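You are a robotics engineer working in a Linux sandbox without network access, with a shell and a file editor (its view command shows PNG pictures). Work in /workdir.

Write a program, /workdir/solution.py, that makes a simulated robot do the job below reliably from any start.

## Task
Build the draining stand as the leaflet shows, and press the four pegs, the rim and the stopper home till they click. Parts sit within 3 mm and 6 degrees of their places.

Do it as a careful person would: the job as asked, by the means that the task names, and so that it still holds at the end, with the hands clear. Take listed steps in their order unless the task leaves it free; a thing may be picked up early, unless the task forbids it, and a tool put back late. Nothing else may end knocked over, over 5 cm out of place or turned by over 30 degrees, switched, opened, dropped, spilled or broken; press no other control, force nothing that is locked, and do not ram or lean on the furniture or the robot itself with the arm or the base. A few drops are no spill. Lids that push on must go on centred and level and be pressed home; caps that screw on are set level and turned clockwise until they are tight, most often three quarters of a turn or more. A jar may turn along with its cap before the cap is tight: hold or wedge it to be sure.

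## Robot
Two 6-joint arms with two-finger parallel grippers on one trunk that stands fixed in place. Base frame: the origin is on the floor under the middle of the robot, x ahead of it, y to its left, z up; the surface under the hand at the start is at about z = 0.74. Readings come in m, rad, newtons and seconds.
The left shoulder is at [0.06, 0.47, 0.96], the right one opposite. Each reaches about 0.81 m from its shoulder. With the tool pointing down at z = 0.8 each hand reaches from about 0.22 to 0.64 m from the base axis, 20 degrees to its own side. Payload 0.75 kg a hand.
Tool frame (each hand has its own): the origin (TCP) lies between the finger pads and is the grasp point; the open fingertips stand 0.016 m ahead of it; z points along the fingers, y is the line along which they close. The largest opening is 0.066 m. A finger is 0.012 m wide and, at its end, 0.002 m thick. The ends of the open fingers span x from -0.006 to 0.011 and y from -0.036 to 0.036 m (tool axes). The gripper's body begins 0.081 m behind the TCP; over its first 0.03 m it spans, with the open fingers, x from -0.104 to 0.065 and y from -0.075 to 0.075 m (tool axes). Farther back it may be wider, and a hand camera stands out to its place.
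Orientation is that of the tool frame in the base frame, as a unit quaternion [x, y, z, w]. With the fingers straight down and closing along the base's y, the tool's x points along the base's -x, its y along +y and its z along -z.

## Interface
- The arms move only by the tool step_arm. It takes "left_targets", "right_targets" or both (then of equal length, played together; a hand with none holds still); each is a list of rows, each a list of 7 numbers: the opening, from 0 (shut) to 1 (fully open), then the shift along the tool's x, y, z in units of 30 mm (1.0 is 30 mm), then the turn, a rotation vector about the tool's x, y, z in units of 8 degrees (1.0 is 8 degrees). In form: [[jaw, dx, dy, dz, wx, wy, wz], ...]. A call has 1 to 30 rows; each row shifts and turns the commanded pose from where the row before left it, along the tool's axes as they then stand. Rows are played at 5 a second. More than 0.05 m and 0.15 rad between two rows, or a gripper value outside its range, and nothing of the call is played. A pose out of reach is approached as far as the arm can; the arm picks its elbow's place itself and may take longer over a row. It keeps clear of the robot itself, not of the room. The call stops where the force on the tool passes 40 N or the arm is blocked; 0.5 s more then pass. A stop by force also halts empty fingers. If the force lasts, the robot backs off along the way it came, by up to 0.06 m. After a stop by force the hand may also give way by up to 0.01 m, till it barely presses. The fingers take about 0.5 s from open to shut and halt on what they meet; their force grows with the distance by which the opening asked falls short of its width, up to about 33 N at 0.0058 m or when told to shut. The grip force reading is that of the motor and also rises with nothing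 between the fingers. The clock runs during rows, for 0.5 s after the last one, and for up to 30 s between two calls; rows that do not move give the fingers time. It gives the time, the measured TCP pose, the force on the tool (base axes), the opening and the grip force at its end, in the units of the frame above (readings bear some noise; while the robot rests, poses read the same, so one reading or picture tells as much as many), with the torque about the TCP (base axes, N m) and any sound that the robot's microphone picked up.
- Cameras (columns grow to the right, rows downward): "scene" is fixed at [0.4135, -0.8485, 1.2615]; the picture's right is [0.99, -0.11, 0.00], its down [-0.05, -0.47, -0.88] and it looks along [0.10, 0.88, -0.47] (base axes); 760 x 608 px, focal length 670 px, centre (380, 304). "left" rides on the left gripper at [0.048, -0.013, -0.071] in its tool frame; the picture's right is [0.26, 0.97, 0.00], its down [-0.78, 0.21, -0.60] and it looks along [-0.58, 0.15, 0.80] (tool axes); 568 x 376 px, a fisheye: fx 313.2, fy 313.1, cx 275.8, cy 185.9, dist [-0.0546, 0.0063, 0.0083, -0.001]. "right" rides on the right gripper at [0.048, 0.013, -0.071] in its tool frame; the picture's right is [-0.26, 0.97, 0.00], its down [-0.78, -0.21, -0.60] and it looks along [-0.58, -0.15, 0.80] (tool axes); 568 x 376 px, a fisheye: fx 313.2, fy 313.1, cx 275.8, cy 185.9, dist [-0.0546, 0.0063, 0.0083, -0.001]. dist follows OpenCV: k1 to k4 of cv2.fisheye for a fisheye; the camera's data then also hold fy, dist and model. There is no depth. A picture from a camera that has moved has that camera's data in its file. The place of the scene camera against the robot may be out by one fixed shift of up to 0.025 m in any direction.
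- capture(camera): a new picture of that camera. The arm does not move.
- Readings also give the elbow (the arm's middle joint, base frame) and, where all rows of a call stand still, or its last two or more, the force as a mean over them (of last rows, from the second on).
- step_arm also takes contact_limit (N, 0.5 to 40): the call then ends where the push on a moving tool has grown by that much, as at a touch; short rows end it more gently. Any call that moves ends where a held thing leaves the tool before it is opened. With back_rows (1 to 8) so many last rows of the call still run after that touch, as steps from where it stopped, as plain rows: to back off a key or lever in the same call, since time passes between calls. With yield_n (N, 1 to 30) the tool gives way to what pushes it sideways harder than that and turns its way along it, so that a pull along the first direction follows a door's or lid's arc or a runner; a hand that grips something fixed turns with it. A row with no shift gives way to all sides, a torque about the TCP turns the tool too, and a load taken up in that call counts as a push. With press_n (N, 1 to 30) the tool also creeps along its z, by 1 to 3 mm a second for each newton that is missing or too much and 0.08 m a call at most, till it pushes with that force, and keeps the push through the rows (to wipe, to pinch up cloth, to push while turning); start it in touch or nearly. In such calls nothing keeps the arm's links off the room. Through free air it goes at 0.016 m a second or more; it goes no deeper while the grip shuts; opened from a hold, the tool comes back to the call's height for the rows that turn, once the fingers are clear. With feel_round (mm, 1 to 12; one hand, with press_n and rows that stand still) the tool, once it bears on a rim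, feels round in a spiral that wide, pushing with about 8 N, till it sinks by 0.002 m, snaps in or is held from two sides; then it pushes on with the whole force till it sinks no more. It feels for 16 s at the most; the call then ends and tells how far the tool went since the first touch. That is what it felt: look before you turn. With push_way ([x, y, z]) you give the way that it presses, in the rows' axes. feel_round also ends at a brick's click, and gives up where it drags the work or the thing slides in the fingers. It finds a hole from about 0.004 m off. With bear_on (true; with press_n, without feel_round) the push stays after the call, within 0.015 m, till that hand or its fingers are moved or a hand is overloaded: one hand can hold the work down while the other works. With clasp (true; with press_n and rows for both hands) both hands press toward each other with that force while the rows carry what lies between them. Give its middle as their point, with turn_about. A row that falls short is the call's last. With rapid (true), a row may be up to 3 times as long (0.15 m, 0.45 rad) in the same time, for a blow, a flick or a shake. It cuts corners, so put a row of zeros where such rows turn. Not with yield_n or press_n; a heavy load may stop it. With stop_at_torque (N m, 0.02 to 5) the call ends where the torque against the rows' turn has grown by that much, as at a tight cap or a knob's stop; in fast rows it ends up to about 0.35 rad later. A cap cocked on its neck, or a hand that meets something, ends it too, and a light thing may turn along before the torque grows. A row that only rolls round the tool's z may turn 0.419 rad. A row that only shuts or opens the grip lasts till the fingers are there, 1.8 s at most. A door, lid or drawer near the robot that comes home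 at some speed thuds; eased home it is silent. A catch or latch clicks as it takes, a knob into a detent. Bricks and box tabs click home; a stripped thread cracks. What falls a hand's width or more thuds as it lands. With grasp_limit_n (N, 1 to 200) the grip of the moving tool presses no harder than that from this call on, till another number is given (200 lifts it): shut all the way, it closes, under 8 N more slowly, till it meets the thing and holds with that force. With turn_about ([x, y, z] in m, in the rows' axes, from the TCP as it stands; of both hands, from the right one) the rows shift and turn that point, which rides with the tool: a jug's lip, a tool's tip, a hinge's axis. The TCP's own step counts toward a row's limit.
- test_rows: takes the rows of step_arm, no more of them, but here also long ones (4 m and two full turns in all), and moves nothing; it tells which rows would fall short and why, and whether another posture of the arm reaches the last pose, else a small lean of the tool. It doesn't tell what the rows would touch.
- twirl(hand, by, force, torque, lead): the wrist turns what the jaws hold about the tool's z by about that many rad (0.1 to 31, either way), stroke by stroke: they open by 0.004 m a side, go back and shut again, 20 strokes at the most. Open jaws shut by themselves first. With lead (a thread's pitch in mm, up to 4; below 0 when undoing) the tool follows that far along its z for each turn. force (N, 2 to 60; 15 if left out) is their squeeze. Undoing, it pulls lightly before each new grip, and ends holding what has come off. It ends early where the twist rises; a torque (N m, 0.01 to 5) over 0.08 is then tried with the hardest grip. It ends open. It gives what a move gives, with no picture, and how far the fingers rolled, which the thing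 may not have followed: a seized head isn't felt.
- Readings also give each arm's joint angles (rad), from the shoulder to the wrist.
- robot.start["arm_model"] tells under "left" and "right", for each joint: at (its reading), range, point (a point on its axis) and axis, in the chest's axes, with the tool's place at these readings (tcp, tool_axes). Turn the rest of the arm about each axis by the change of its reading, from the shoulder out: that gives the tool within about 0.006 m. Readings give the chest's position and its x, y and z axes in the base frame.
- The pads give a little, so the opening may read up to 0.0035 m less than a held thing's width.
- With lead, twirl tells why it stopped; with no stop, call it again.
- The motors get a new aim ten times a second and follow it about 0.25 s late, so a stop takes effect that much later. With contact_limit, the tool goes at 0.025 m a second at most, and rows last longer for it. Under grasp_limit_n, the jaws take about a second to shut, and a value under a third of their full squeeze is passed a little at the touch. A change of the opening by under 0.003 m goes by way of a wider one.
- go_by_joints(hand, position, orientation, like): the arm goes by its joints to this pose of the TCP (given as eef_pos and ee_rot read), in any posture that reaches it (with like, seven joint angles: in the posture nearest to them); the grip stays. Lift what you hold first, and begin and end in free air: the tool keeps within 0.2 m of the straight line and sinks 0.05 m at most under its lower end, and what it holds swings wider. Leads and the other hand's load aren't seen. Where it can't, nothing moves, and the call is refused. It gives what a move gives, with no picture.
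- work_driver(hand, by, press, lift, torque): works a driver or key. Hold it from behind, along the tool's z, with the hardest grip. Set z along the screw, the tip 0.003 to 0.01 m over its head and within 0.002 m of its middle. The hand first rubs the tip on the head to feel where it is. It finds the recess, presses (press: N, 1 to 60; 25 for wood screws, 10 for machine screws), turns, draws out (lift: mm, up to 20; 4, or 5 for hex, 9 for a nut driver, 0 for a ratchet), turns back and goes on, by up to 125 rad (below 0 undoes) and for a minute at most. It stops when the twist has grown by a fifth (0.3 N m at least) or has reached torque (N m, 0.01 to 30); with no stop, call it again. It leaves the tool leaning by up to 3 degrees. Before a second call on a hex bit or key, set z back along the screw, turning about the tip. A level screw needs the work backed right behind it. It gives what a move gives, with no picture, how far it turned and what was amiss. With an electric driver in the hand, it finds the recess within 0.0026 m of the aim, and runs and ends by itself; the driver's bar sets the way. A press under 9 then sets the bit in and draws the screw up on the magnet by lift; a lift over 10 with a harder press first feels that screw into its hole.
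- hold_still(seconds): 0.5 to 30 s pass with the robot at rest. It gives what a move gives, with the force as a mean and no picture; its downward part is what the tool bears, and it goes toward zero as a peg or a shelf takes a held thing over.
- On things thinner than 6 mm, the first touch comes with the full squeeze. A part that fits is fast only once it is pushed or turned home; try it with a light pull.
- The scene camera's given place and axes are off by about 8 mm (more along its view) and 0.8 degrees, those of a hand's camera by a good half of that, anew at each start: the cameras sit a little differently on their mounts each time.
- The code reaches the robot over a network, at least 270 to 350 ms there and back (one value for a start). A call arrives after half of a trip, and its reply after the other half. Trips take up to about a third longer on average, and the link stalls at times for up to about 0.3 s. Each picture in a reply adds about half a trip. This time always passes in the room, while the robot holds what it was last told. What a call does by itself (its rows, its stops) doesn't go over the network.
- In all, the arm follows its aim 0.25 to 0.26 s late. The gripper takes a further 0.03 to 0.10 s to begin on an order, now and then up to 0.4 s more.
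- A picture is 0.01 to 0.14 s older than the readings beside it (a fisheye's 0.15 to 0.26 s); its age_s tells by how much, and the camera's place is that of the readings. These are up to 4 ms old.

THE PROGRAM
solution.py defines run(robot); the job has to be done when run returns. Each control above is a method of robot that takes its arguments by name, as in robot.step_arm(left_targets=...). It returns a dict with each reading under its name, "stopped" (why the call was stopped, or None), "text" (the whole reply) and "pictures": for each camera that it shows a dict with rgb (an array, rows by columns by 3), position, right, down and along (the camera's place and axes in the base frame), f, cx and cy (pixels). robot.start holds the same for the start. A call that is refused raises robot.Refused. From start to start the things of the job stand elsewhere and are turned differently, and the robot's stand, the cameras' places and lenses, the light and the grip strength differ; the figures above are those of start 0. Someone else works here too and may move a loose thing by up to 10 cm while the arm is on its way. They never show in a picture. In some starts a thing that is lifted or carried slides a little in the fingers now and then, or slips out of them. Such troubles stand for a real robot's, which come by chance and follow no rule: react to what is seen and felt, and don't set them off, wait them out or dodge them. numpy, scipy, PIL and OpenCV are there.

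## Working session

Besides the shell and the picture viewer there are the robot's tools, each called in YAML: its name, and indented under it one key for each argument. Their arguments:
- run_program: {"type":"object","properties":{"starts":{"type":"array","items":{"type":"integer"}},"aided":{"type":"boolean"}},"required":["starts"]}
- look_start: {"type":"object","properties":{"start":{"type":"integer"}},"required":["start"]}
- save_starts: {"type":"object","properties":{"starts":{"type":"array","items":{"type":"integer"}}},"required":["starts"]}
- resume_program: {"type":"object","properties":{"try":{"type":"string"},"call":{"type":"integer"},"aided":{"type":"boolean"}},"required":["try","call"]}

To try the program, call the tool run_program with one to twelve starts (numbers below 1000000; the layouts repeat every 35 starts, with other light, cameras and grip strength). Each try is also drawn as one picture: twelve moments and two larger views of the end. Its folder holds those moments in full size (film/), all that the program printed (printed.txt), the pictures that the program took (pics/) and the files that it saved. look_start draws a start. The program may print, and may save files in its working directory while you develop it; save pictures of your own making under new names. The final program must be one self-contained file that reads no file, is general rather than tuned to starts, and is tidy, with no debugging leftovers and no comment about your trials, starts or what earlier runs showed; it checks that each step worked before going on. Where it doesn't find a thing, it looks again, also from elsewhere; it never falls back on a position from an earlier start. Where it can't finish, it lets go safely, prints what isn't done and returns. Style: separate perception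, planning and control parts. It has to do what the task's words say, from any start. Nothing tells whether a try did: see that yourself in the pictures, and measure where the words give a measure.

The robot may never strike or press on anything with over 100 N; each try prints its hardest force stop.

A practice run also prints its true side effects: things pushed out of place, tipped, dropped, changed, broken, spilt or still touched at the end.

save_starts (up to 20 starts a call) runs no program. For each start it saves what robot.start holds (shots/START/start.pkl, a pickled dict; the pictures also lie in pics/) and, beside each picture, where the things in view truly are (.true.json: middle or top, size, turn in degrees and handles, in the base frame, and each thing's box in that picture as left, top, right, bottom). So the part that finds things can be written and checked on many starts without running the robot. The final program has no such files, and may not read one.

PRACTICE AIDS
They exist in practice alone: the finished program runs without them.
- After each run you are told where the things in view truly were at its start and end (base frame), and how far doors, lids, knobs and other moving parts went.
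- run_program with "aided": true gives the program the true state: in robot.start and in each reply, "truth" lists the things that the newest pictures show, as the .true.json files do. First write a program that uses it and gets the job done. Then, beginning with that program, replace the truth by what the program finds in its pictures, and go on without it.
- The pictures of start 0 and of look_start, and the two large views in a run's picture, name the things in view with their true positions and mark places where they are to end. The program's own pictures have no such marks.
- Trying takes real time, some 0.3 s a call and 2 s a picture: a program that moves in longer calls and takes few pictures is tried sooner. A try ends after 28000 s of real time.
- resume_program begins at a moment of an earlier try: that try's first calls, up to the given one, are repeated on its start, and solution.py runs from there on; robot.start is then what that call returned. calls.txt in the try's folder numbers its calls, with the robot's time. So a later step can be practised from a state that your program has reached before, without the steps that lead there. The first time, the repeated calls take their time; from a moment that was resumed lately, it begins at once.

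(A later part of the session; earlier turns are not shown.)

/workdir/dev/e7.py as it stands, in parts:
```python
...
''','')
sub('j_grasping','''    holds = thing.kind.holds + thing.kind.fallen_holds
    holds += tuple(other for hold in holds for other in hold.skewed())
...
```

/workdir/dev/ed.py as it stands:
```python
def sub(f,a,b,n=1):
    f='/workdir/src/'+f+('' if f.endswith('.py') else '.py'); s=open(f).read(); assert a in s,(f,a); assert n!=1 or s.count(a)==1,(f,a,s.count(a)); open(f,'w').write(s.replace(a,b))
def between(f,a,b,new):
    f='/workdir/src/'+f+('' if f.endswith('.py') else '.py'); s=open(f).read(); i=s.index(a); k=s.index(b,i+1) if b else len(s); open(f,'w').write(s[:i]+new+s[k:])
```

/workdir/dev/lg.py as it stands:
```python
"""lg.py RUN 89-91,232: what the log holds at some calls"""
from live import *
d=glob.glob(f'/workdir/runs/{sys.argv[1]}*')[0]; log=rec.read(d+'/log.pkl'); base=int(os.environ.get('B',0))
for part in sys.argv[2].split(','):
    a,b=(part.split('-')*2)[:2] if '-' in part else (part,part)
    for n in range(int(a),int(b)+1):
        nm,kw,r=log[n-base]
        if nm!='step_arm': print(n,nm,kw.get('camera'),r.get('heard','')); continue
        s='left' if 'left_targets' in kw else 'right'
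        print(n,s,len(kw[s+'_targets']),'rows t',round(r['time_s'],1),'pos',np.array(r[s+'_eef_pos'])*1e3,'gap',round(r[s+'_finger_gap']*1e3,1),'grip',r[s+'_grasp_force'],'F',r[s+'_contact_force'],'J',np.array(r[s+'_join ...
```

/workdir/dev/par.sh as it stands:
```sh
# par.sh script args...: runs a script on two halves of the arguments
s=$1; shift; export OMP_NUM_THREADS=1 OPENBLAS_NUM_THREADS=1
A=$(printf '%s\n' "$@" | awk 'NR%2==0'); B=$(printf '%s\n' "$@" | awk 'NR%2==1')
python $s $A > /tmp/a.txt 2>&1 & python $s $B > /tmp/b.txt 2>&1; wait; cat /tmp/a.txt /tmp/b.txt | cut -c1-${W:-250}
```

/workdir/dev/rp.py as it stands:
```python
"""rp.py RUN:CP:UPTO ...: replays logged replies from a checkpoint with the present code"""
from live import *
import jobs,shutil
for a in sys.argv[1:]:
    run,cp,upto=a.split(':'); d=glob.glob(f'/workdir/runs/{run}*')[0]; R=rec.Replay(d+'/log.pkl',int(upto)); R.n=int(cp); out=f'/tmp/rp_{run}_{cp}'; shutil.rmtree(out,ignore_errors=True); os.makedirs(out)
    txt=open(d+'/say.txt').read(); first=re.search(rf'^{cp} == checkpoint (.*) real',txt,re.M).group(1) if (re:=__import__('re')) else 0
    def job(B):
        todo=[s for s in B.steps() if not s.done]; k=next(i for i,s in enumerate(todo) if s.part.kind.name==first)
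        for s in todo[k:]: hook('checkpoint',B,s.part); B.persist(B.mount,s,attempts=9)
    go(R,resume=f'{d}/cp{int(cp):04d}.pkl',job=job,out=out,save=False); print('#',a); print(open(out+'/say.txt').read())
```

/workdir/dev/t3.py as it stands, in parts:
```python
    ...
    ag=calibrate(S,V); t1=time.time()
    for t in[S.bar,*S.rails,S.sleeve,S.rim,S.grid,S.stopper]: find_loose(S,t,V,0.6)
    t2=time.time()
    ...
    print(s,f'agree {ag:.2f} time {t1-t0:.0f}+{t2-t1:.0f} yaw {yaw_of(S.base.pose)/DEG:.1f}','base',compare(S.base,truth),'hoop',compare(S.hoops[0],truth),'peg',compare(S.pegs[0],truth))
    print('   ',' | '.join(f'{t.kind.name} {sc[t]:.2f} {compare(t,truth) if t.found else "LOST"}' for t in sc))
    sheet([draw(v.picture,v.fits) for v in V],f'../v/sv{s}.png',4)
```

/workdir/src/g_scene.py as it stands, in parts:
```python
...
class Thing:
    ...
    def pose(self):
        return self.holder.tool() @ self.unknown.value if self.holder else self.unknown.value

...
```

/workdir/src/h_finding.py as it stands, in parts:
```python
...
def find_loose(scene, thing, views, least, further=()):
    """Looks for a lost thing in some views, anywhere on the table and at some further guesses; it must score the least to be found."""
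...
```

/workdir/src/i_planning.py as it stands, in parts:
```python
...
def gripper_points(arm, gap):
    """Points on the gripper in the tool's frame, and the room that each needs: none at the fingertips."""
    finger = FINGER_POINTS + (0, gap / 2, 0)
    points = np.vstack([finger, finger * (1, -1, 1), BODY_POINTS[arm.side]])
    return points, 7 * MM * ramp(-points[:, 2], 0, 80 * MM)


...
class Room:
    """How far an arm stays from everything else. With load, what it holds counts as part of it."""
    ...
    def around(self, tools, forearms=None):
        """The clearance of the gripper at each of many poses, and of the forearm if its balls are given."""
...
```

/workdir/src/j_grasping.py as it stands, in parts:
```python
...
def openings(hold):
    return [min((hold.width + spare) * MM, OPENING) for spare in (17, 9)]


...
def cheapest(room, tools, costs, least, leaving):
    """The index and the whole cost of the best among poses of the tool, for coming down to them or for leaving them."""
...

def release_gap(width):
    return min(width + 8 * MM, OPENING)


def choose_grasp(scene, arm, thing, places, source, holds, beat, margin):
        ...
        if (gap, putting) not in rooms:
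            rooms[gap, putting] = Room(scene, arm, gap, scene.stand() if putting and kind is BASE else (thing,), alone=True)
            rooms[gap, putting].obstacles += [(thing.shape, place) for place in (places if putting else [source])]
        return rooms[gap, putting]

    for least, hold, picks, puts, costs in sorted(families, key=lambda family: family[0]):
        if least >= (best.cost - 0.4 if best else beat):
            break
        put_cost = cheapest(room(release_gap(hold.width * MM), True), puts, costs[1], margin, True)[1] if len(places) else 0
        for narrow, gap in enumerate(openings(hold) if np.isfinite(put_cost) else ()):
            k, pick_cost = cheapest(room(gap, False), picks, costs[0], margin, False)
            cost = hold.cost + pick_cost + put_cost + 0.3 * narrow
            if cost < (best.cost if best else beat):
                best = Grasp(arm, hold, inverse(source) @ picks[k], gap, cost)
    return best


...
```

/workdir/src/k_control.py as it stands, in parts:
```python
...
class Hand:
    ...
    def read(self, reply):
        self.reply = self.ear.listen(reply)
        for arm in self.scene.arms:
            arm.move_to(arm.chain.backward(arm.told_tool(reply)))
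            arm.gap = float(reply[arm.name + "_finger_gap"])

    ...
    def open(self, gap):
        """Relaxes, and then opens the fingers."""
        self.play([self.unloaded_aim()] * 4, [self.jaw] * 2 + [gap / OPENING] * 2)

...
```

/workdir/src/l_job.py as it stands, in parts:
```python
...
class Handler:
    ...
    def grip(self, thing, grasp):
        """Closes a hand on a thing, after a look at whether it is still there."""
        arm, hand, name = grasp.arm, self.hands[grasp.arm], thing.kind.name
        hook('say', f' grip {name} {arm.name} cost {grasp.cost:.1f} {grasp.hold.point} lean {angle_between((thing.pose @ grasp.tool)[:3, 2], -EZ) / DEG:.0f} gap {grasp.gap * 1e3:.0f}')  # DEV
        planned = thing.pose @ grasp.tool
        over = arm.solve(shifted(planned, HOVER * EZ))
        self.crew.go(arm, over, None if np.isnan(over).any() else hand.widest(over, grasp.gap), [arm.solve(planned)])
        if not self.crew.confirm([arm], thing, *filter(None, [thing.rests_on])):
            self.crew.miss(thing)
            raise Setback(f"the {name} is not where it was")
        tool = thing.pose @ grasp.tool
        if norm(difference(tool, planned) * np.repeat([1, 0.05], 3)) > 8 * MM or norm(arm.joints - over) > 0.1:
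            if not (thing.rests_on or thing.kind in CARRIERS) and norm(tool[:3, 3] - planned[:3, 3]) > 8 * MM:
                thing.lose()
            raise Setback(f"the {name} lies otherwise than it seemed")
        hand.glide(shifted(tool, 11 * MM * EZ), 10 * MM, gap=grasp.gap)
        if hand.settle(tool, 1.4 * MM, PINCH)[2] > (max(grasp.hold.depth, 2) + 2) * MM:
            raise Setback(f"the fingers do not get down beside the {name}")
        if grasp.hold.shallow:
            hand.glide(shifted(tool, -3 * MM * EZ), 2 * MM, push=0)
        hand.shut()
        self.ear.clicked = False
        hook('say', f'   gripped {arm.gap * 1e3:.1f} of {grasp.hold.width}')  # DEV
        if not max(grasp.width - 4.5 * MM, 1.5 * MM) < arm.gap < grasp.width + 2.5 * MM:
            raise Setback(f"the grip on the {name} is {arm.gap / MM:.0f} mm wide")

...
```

```bash
cd /workdir/dev; export OMP_NUM_THREADS=1; (python rp.py 014_start37:106:229 014_start37:229:309 > /tmp/r1.txt 2>&1 &) ; python rp.py $(ls ../runs/013_start52/cp*.pkl | sed -n '3p;5p;7p' | sed 's/.*cp0*\([0-9]*\).pkl/\1/' | awk '{print "013_start52:"$1":"$1+60}') > /tmp/r2.txt 2>&1; sleep 20; grep -h "diverged\|^#\|held\|over \|left \|MOVED\|SETB" /tmp/r1.txt /tmp/r2.txt | cut -c1-110 | head -60; echo ORIG; sed -n '/^106 /,/^229 /p' ../runs/014_start37/say.txt | grep "held\|over \|left \|MOVED\|SETB" | cut -c1-110 | head -24
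```

```text
replay diverged at 168 step_arm capture
# 014_start37:106:229
106  grip rail left cost 0.2 (0, 0, np.float64(10.0)) lean 4 gap 39
113    held 0.78 gap 21.1
116 SETBACK the rail slipped out of the fingers
130  grip rail left cost 0.2 (0, 0, np.float64(10.0)) lean 8 gap 39
139    held 0.77 gap 21.3
143    over ['base', 'rail']: miss 0.84 h 26.9 tilt 2.3 l0.81 r0.73 F [ 0.8 -1.3 -0.2] gap 21.3
157    left True False rel [-34.35   2.31   7.05]: miss 0.59 h 0.4 tilt 0.1 l0.92 r0.99 
157  grip hoop left cost 1.4 (0, 0, 86) lean 27 gap 25
164    held 1.00 gap 7.4
replay diverged at 257 step_arm capture
# 014_start37:229:309
229  grip hoop left cost 0.8 (0, 0, 86) lean 20 gap 25
237    held 0.95 gap 7.2
240    over ['base', 'hoop']: miss 2.75 h 33.3 tilt 1.9 l1.00 r1.00 F [-12.4  11.4  -3.4] gap 7.2
247    left True False rel [-19.3   37.29   7.28]: miss 0.40 h -0.1 tilt 0.4 l0.99 r0.97 
247  grip hoop left cost 0.3 (0, 0, 86) lean 20 gap 25
254    held 1.00 gap 7.0
replay diverged at 108 step_arm capture
# 013_start52:102:162
102  grip hoop left cost 1.0 (0, 0, 86) lean 27 gap 25
104 SETBACK the hoop lies otherwise than it seemed
104  grip hoop left cost 1.0 (0, 0, 86) lean 27 gap 25
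# 013_start52:143:203
143  grip hoop left cost 0.3 (0, 0, 86) lean 20 gap 25
152    held 0.90 gap 7.0
155    over ['base', 'hoop']: miss 2.14 h 33.1 tilt 0.7 l0.90 r0.98 F [ 0.7 -3.3  0.2] gap 7.0
164    left True False rel [-20.84  36.05   7.62]: miss 1.08 h 0.2 tilt 0.2 l0.80 r0.95 
164  grip hoop left cost 0.2 (0, 0, 86) lean 20 gap 25
172    held 1.00 gap 6.9
175    over ['base', 'hoop']: miss 0.77 h 33.0 tilt 0.5 l0.96 r0.95 F [-6.6  8.4 -1.9] gap 6.9
182    left True False rel [-48.59  36.73   7.64]: miss 0.50 h 0.4 tilt 0.4 l0.76 r0.95 
182  grip hoop left cost 0.1 (0, 0, 86) lean 10 gap 25
189    held 1.00 gap 6.7
195    over ['base', 'hoop']: miss 1.67 h 32.8 tilt 0.2 l0.94 r0.97 F [ 2.8 -4.   1.6] gap 6.7
202    left True False rel [-76.89  36.87   7.64]: miss 0.72 h 0.4 tilt 0.5 l0.88 r0.98 
202  grip hoop left cost 0.0 (0, 0, 86) lean 1 gap 25
replay diverged at 235 step_arm capture
# 013_start52:182:242
182  grip hoop left cost 0.1 (0, 0, 86) lean 10 gap 25
189    held 1.00 gap 6.7
195    over ['base', 'hoop']: miss 1.66 h 32.8 tilt 0.2 l0.97 r0.97 F [ 2.8 -4.   1.6] gap 6.7
202    left True False rel [-76.9   36.89   7.65]: miss 0.73 h 0.4 tilt 0.5 l0.88 r0.98 
202  grip hoop left cost 0.0 (0, 0, 86) lean 1 gap 25
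210    held 0.94 gap 6.8
214    over ['base', 'hoop']: miss 1.66 h 33.3 tilt 0.7 l0.97 r0.99 F [-0.4  0.  -0.2] gap 6.8
223    left True False rel [-104.9    36.17    7.75]: miss 0.54 h 0.3 tilt 0.1 l0.78 r0.98 
232    held 0.70 gap 48.0
ORIG
106    left True False rel [-34.48  71.88   7.27]: miss 0.44 h 0.7 tilt 0.4 l0.78 r0.96 
106  grip rail left cost 0.1 (0, 0, np.float64(10.0)) lean 4 gap 39
113    held 0.78 gap 21.1
116 SETBACK the rail slipped out of the fingers
130  grip rail left cost 0.1 (0, 0, np.float64(10.0)) lean 8 gap 39
139    held 0.74 gap 21.3
143    over ['base', 'rail']: miss 0.84 h 26.6 tilt 2.4 l0.82 r0.66 F [ 0.8 -1.3 -0.2] gap 21.3
157    left True False rel [-34.36   2.31   7.05]: miss 0.59 h 0.4 tilt 0.1 l0.93 r0.98 
157  grip hoop left cost 1.1 (0, 0, 86) lean 27 gap 25
164    held 1.00 gap 7.4
167 SETBACK the hoop slipped out of the fingers
191    MOVED hoop [ 1.42 -0.95 23.01 14.12  5.28  0.14] 55 0.81 -> 74 0.96
191    held 0.96 gap 7.7
196    over ['base', 'hoop']: miss 2.16 h 32.4 tilt 0.4 l0.96 r1.00 F [ 4.9  3.2 -0.6] gap 7.6
204    left True False rel [34.89 36.75  7.9 ]: miss 1.17 h 0.4 tilt 0.6 l0.90 r0.96 
204  grip hoop left cost 0.7 (0, 0, 86) lean 27 gap 25
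211    held 0.99 gap 7.4
216    over ['base', 'hoop']: miss 1.93 h 31.5 tilt 0.0 l1.00 r1.00 F [-3.5  5.1 -0.4] gap 7.4
229    left True False rel [ 8.17 37.03  7.48]: miss 0.08 h 0.0 tilt 0.2 l1.00 r0.97 
```

```bash
cd /workdir/dev; sed -n '/^102 /,/^125 /p' ../runs/013_start52/say.txt | cut -c1-130 | head -8; grep -A12 "^# 013_start52:102" /tmp/r2.txt | cut -c1-140; python - <<'E'
s=open('t3.py').read()
s=s.replace("""if t.found else "LOST"}' for t in sc))""","""if t.found else "LOST"}' for t in sc),'axis',S.sleeve.pose[:3,2])""").replace("find_loose(S,t,V,0.6)","find_loose(S,t,V,0.4)")
open('t3.py','w').write(s)
E
W=330 bash par.sh t3.py 0 15 17 20 21 24 28 29 33 34 6 7
```

```text
102    left True False rel [-34.44   2.5    7.25]: miss 0.86 h 0.5 tilt 1.3 l0.81 r0.95 
102 == checkpoint hoop real 317 cpu 56
102  grip hoop left cost 1.1 (0, 0, 86) lean 41 gap 25
106    settle [-1.16 -1.   -2.32]
107    settle [-0.24 -0.66  1.52]
108    gripped 6.8 of 8
110    held 0.82 gap 6.8
113    over ['base', 'hoop']: miss 2.58 h 33.6 tilt 1.8 l0.81 r0.97 F [-0.2 -0.5  0. ] gap 6.8
# 013_start52:102:162
102 == checkpoint hoop real 0 cpu 0
102  grip hoop left cost 1.0 (0, 0, 86) lean 27 gap 25
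104 SETBACK the hoop lies otherwise than it seemed
104  grip hoop left cost 1.0 (0, 0, 86) lean 27 gap 25
108 == checkpoint  real 1 cpu 0

# 013_start52:143:203
143 == checkpoint hoop real 0 cpu 0
143  grip hoop left cost 0.3 (0, 0, 86) lean 20 gap 25
147    settle [-1.36  1.52 -1.09]
148    settle [-2.4   0.74 -1.47]
149    settle [-0.03  0.31 -0.08]
15 agree 0.80 time 13+16 yaw -90.0 base [ 2 -2 -1] T0/0 hoop [ 2 -2 -2] T0/0 peg [ 2 -3  0] T0/0
    peg bar 0.78 [ 2 -3 -1] T1/0 | rail 0.93 [ 2 -3  0] T0/0 | rail 0.87 [ 2 -2  0] T0/0 | sleeve 0.82 [ 2 -2  0] T0/0 | rim 0.80 at [ 453.35 -281.43  759.48] T0 | grid 0.87 [ 2 -3 -1] T0/0 | stopper 0.90 at [ 595.76 -310.49  751.7 ] T90 axis [-0.  0.  1.]
20 agree 0.83 time 13+18 yaw -90.6 base [ 2 -7 -1] T0/0 hoop [ 4 -7 -2] T1/0 peg [ 0 -8  0] T0/0
    peg bar 0.82 [ 1 -5  0] T0/0 | rail 0.93 [ 4 -5 -1] T0/0 | rail 0.85 [ 7 -6 -1] T0/0 | sleeve 0.83 [ 0 -6  0] T0/0 | rim 0.75 at [ 405.21 -297.56  759.43] T0 | grid 0.70 [ 0 -5 -2] T31/31 | stopper 0.87 at [ 508.29 -210.57  761.78] T0 axis [0.   0.01 1.  ]
24 agree 0.77 time 15+17 yaw -90.0 base [-2 -1 -1] T0/0 hoop [-2 -1 -2] T0/0 peg [-2 -1  0] T0/0
    peg bar 0.75 [-2 -1 -1] T0/0 | rail 0.83 [-2 -1 -1] T1/0 | rail 0.79 [-1 -1 -1] T0/0 | sleeve 0.73 [-2 -1  0] T91/90 | rim 0.75 at [ 462.04 -310.16  759.45] T0 | grid 0.77 [-2  0 -1] T1/0 | stopper 0.82 at [ 326.17 -112.06  761.72] T0 axis [ 0.07 -1.   -0.02]
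29 agree 0.82 time 14+16 yaw 95.7 base [ 5 -1 -1] T0/0 hoop [ 7 -1 -2] T0/0 peg [ 4 -2  0] T0/0
    peg bar 0.73 [ 5  0 -1] T0/0 | rail 0.92 [8 0 0] T0/0 | rail 0.90 [ 9 -1 -1] T0/0 | sleeve 0.84 [ 3 -1  0] T0/0 | rim 0.87 at [ 339.54 -346.34  759.42] T0 | grid 0.82 [ 3 -1 -1] T19/19 | stopper 0.86 at [ 364.37 -115.6   761.8 ] T0 axis [-0. -0.  1.]
34 agree 0.78 time 14+15 yaw -90.2 base [ 3  1 -1] T0/0 hoop [ 4  2 -2] T0/0 peg [2 0 0] T0/0
    peg bar 0.83 [ 3  2 -1] T0/0 | rail 0.94 [4 2 0] T0/0 | rail 0.80 [ 4  3 -1] T1/0 | sleeve 0.67 [1 2 0] T90/90 | rim 0.82 at [ 459.91 -272.7   759.43] T0 | grid 0.72 [ 2  0 -1] T0/0 | stopper 0.94 at [ 391.02 -219.29  761.84] T0 axis [-0.08 -1.    0.  ]
7 agree 0.76 time 13+20 yaw -90.6 base [ 0 -6 -1] T0/0 hoop [ 2 -5 -2] T0/0 peg [-2 -6  0] T0/0
    peg bar 0.77 [ 0 -4  0] T0/0 | rail 0.86 [ 3 -4  0] T0/0 | rail 0.81 [ 1 -4  0] T26/29 | sleeve 0.81 [-4 -5 -1] T13/13 | rim 0.84 at [ 457.27 -379.84  759.29] T0 | grid 0.83 [-2 -4 -1] T0/0 | stopper 0.95 at [ 708.2  -381.28  751.26] T90 axis [-0.   -0.22  0.97]
0 agree 0.80 time 13+14 yaw -90.1 base [ 9 -3 -1] T0/0 hoop [ 9 -3 -2] T1/0 peg [ 9 -3  0] T0/0
    peg bar 0.72 [ 9 -2  0] T0/0 | rail 0.89 [ 9 -3  0] T1/0 | rail 0.86 [ 9 -3  0] T0/0 | sleeve 0.63 [ 9 -2  0] T90/90 | rim 0.78 at [ 507.62 -242.    759.42] T0 | grid 0.87 [ 8 -2 -1] T0/0 | stopper 0.87 at [ 445.97 -119.05  761.92] T0 axis [-0.12 -0.99  0.  ]
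17 agree 0.80 time 14+15 yaw -89.8 base [ 0 -5 -1] T0/0 hoop [ 2 -6 -2] T0/0 peg [-1 -5  0] T0/0
    peg bar 0.79 [ 1 -5  0] T0/0 | rail 0.92 [ 3 -5  0] T1/0 | rail 0.88 [ 3 -6  0] T1/0 | sleeve 0.73 [-2 -4  0] T0/0 | rim 0.87 at [ 336.28 -333.39  759.54] T0 | grid 0.76 [-3 -6 -1] T1/0 | stopper 0.87 at [ 406.54 -205.43  761.83] T0 axis [-0. -0.  1.]
21 agree 0.80 time 13+16 yaw -90.0 base [-10  -1  -1] T0/0 hoop [-10  -1  -2] T0/0 peg [-9 -1  0] T0/0
    peg bar 0.88 [-9 -1  0] T0/0 | rail 0.87 [-10  -1   0] T1/0 | rail 0.87 [-9 -1  0] T1/0 | sleeve 0.73 [-9  0  0] T0/0 | rim 0.78 at [ 359.4  -398.56  755.64] T20 | grid 0.92 [-10  -1  -1] T0/0 | stopper 0.95 at [ 319.8  -133.46  761.91] T0 axis [ 0. -0.  1.]
28 agree 0.79 time 15+19 yaw -89.9 base [-12   2  -1] T0/0 hoop [-12   2  -2] T0/0 peg [-11   2   0] T1/0
    peg bar 0.81 [-12   2  -1] T1/0 | rail 0.87 [-12   2  -1] T1/0 | rail 0.83 [-13   1  -1] T28/29 | sleeve 0.76 [-11   2   0] T0/0 | rim 0.77 at [ 581.45 -357.91  749.78] T7 | grid 0.84 [-11   2  -1] T0/0 | stopper 0.90 at [ 518.26 -304.9   761.95] T0 axis [0. 0. 1.]
33 agree 0.80 time 13+18 yaw -90.4 base [ 3 -5 -1] T0/0 hoop [ 4 -4 -2] T1/0 peg [ 1 -4  0] T0/0
    peg bar 0.72 [ 3 -3  0] T0/0 | rail 0.86 [ 6 -3  0] T0/0 | rail 0.83 [ 4 -2  0] T0/0 | sleeve 0.67 [ 0 -5 -1] T15/14 | rim 0.76 at [ 319.73 -222.31  759.74] T0 | grid 0.90 [ 0 -4 -1] T0/0 | stopper 0.93 at [ 396.66 -228.64  761.62] T0 axis [ 0.25 -0.    0.97]
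6 agree 0.81 time 12+16 yaw -90.0 base [ 3 -5 -1] T0/0 hoop [ 4 -5 -2] T0/0 peg [ 2 -5  0] T0/0
    peg bar 0.80 [ 4 -4  0] T0/0 | rail 0.88 [ 4 -4  0] T0/0 | rail 0.91 [ 6 -5 -1] T0/0 | sleeve 0.72 [ 1 -6  0] T0/0 | rim 0.75 at [ 356.03 -165.75  759.54] T0 | grid 0.84 [ 0 -4  0] T0/0 | stopper 0.95 at [279.49 -24.61 761.95] T0 axis [ 0. -0.  1.]
```

```bash
cd /workdir/dev; grep -h gripped ../runs/01[2-6]*/say.txt | awk '{d=$3-$5; printf "%s %.1f\n",$5,d}' | sort -k1,1n -k2,2n | awk '{a[$1]=a[$1]" "$2} END{for(k in a){n=split(a[k],v," "); print k,n,v[1],v[2],v[3],"...",v[n-1],v[n]}}'; python - <<'E'
from ed import *
sub('j_grasping','''def release_gap(width):''','''def shuts_freely(scene, arm, thing, tools, hold):
    """At which poses of the tool the fingertips meet nothing but a thing as they shut on a hold of it."""
    room, gaps = Room(scene, arm, ignore=(thing,), alone=True), np.linspace(hold.width * MM, openings(hold)[0], 4)
    room.points = np.vstack([points[points[:, 2] > 5 * MM] for points, _ in (gripper_points(arm, gap) for gap in gaps[:-1])])
    room.radii = np.zeros(len(room.points))
    return room.around(tools) > -1.5 * MM


def release_gap(width):''')
sub('j_grasping','''        put_cost = cheapest(room(release_gap''','''        reached = np.flatnonzero(np.isfinite(costs[0]))
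        costs[0][reached[~shuts_freely(scene, arm, thing, picks[reached], hold)]] = np.inf
        put_cost = cheapest(room(release_gap''')
sub('l_job','grasp.width - 4.5 * MM','grasp.width - 3.7 * MM')
E
python lg.py 015_start44 130-137 | cut -c1-420; sed -n '/^11[0-9] /,/^14[0-9] /p' ../runs/015_start44/say.txt | cut -c1-220 | tail -8;  python lg.py 015_start46 400-404 | cut -c1-420; grep -n "^39[0-9] \|^40[0-9] " ../runs/015_start46/say.txt | cut -c1-300
```

```text
20.0 2 -0.9 0.5  ... -0.9 0.5
28.0 26 -0.9 -0.9 -0.8 ... -0.3 -0.2
57.6 14 -2.0 -1.4 -1.4 ... -0.7 -0.5
13.8 42 -1.5 -1.5 -1.5 ... -0.8 -0.8
22.0 20 -0.9 -0.9 -0.9 ... -0.3 -0.3
4 14 -0.4 -0.3 -0.3 ... 0.0 0.1
8 93 -8.0 -4.1 -1.6 ... 0.2 2.8
12 4 -1.7 -1.5 -1.5 ... -1.5 -1.3
22 17 -1.0 -0.9 -0.9 ... -0.5 0.0
24 18 -1.4 -1.3 -1.3 ... -0.8 -0.8
28 9 -0.8 -0.8 -0.7 ... -0.5 -0.3
49 16 -2.0 -1.9 -1.9 ... -1.0 -1.0
57 15 -1.8 -1.8 -1.7 ... -0.9 -0.9
130 capture left 
131 left 10 rows t 320.4 pos [539.5 157.5 917.7] gap 66.0 grip 0.1 F [-1.7, -1.4, -2.6] J [ 0.46  0.53  1.4   0.47  0.81 -1.67]  
132 capture left 
133 left 21 rows t 326.6 pos [483.8  26.3 911.2] gap 66.0 grip 0.1 F [7.8, -8.6, 2.3] J [ 0.82  0.82  0.82 -0.05  1.23  0.41]  
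134 capture left 
135 right 26 rows t 331.9 pos [371.1  -1.8 861.5] gap 65.9 grip 0.0 F [-3.7, -3.9, 1.2] J [ 0.93  0.68  1.24  0.17  1.   -0.52]  stopped in row 16 (right hand): the arm was blocked (hand on the other arm); the commanded
136 left 7 rows t 334.3 pos [504.8  41.6 942.5] gap 66.0 grip 0.1 F [-1.7, 1.6, 0.2] J [ 0.78  0.81  0.72 -0.05  1.31  0.43]  
137 right 7 rows t 336.6 pos [361.7  -3.5 876.6] gap 65.9 grip 0.1 F [5.3, 7.6, -0.4] J [ 0.94  0.67  1.2   0.16  1.11 -0.49]  
379    watch 0.00 -> 0.65
382    over ['base', 'hoop']: miss 1.35 h 30.0 tilt 0.2 l0.93 r0.99 F [-0.5  0.3 -0.6] gap 6.7
383    settle [ 0.6  -0.01  0.16  0.61 -0.41  0.09]
383    aligned: miss 0.73 h 20.7 tilt 0.1  F [-4.4  3.  -1.6] gap 6.7
384    pecked: miss 0.15 h 11.0 tilt 0.0  F [-3.5  2.8 -0.8] gap 6.7
385    press 3: miss 1.83 h 0.7 tilt 0.4  F [ 6.5 -5.7 15.9] gap 6.7
389    left True False rel [-104.68   36.69    7.77]: miss 0.46 h 0.3 tilt 0.2 l0.88 r0.99 
392 == checkpoint  real 1502 cpu 151
400 left 30 rows t 1067.4 pos [321.6 -86.4 920.1] gap 66.0 grip 0.0 F [-2.6, 10.4, -2.7] J [ 1.25  0.73  1.02 -0.43  1.05  0.21]  
401 capture left 
402 left 30 rows t 1076.7 pos [ 153.2  342.6 1006.4] gap 66.0 grip 0.1 F [-1.4, 5.2, -4.8] J [ 1.1  -0.46  2.23 -0.13  1.67  0.2 ]  stopped in row 16 (left hand): the arm was blocked (upper arm on something outside); the c
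403 right 8 rows t 1079.7 pos [ 515.3 -146.   822.4] gap 65.9 grip 0.1 F [-6.9, -6.6, -0.8] J [ 0.72  0.83  1.1  -0.32  1.16 -0.44]  
404 capture right 
186:401    found peg 0.86 [ 519.43 -158.5   769.09] T77
187:401  grip peg right cost 2.4 (0, 0, 55) lean 19 gap 29
188:402 SETBACK the left arm was stopped in row 16 (left hand): the arm was blocked (upper arm on something outside); the commanded pose is now the measured one
189:402  grip peg right cost 2.4 (0, 0, 55) lean 19 gap 29
190:406    settle [-0.18 -0.31 -1.52]
191:407    gripped 10.7 of 12
192:409    held 0.89 gap 10.7
```

```bash
cd /workdir; ls; wc -l src/*; cat solution.py | head -40; cat dev/jobs.py
```

```text
dev
leaf.py
mk.py
mont.py
old
pics
runs
shots
solution.py
src
start0
tr.py
v
      0 src/__pycache__
    130 src/a_geometry.py
    290 src/b_shapes.py
    261 src/c_parts.py
    147 src/d_camera.py
    176 src/e_fitting.py
     58 src/f_kinematics.py
    456 src/g_scene.py
    348 src/h_finding.py
    239 src/i_planning.py
    421 src/j_grasping.py
    220 src/k_control.py
    569 src/l_job.py
   3315 total
import sys; sys.path[:0]=['/workdir/dev','/workdir/src']
import live
def run(robot):
    live.go(robot, resume='/workdir/runs/015_start51/cp0138.pkl', base=138, job=__import__('jobs').rimtest)
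from live import *
def drops(B,p=0.6,kinds=None,which=(0,1,2),most=9):
    inject(B,p,kinds)
    if not B.stretches: B.persist(B.take_stock,attempts=2)
    try:
        skip=set()
        for _ in range(26):
            step=next((st for k in which for st in B.stretches[k] if not st.done and st not in skip and all(c.done for c in st.carriers)),None)
            if step is None: break
            hook('checkpoint',B,step.part)
            if not B.persist(B.mount,step,attempts=most):
                hook('checkpoint',B,step.part); hook('say','GIVEN UP'); print('GIVEN UP',step.part.kind.name); skip.add(step)
                B.persist(B.finish,attempts=2)
                B.scene.things=[t for t in B.scene.things if t.found]
    finally: B.persist(B.finish,attempts=2)
def late(B): drops(B,0.8,None,(1,2))
def early(B): drops(B,0.7,[HOOP],(0,))
def mixed(B): (early if int(abs(B.scene.left.joints[0])*1e4)%3==0 else late)(B)
def tell(B,words=('sleeve',)):
    R=B.crew.hands[B.scene.left].robot
    for t in R.capture(camera='scene').get('truth') or []:
        if any(w in t['name'] for w in words): print({k:v for k,v in t.items() if k!='box'})
def rimtest(B):
    tell(B); B.scene.sleeve.turn_over(); B.scene.sleeve.toppled=True; B.stretches[1].pop(); drops(B,0,[],(1,)); tell(B)wc: src/__pycache__: Is a directory
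```

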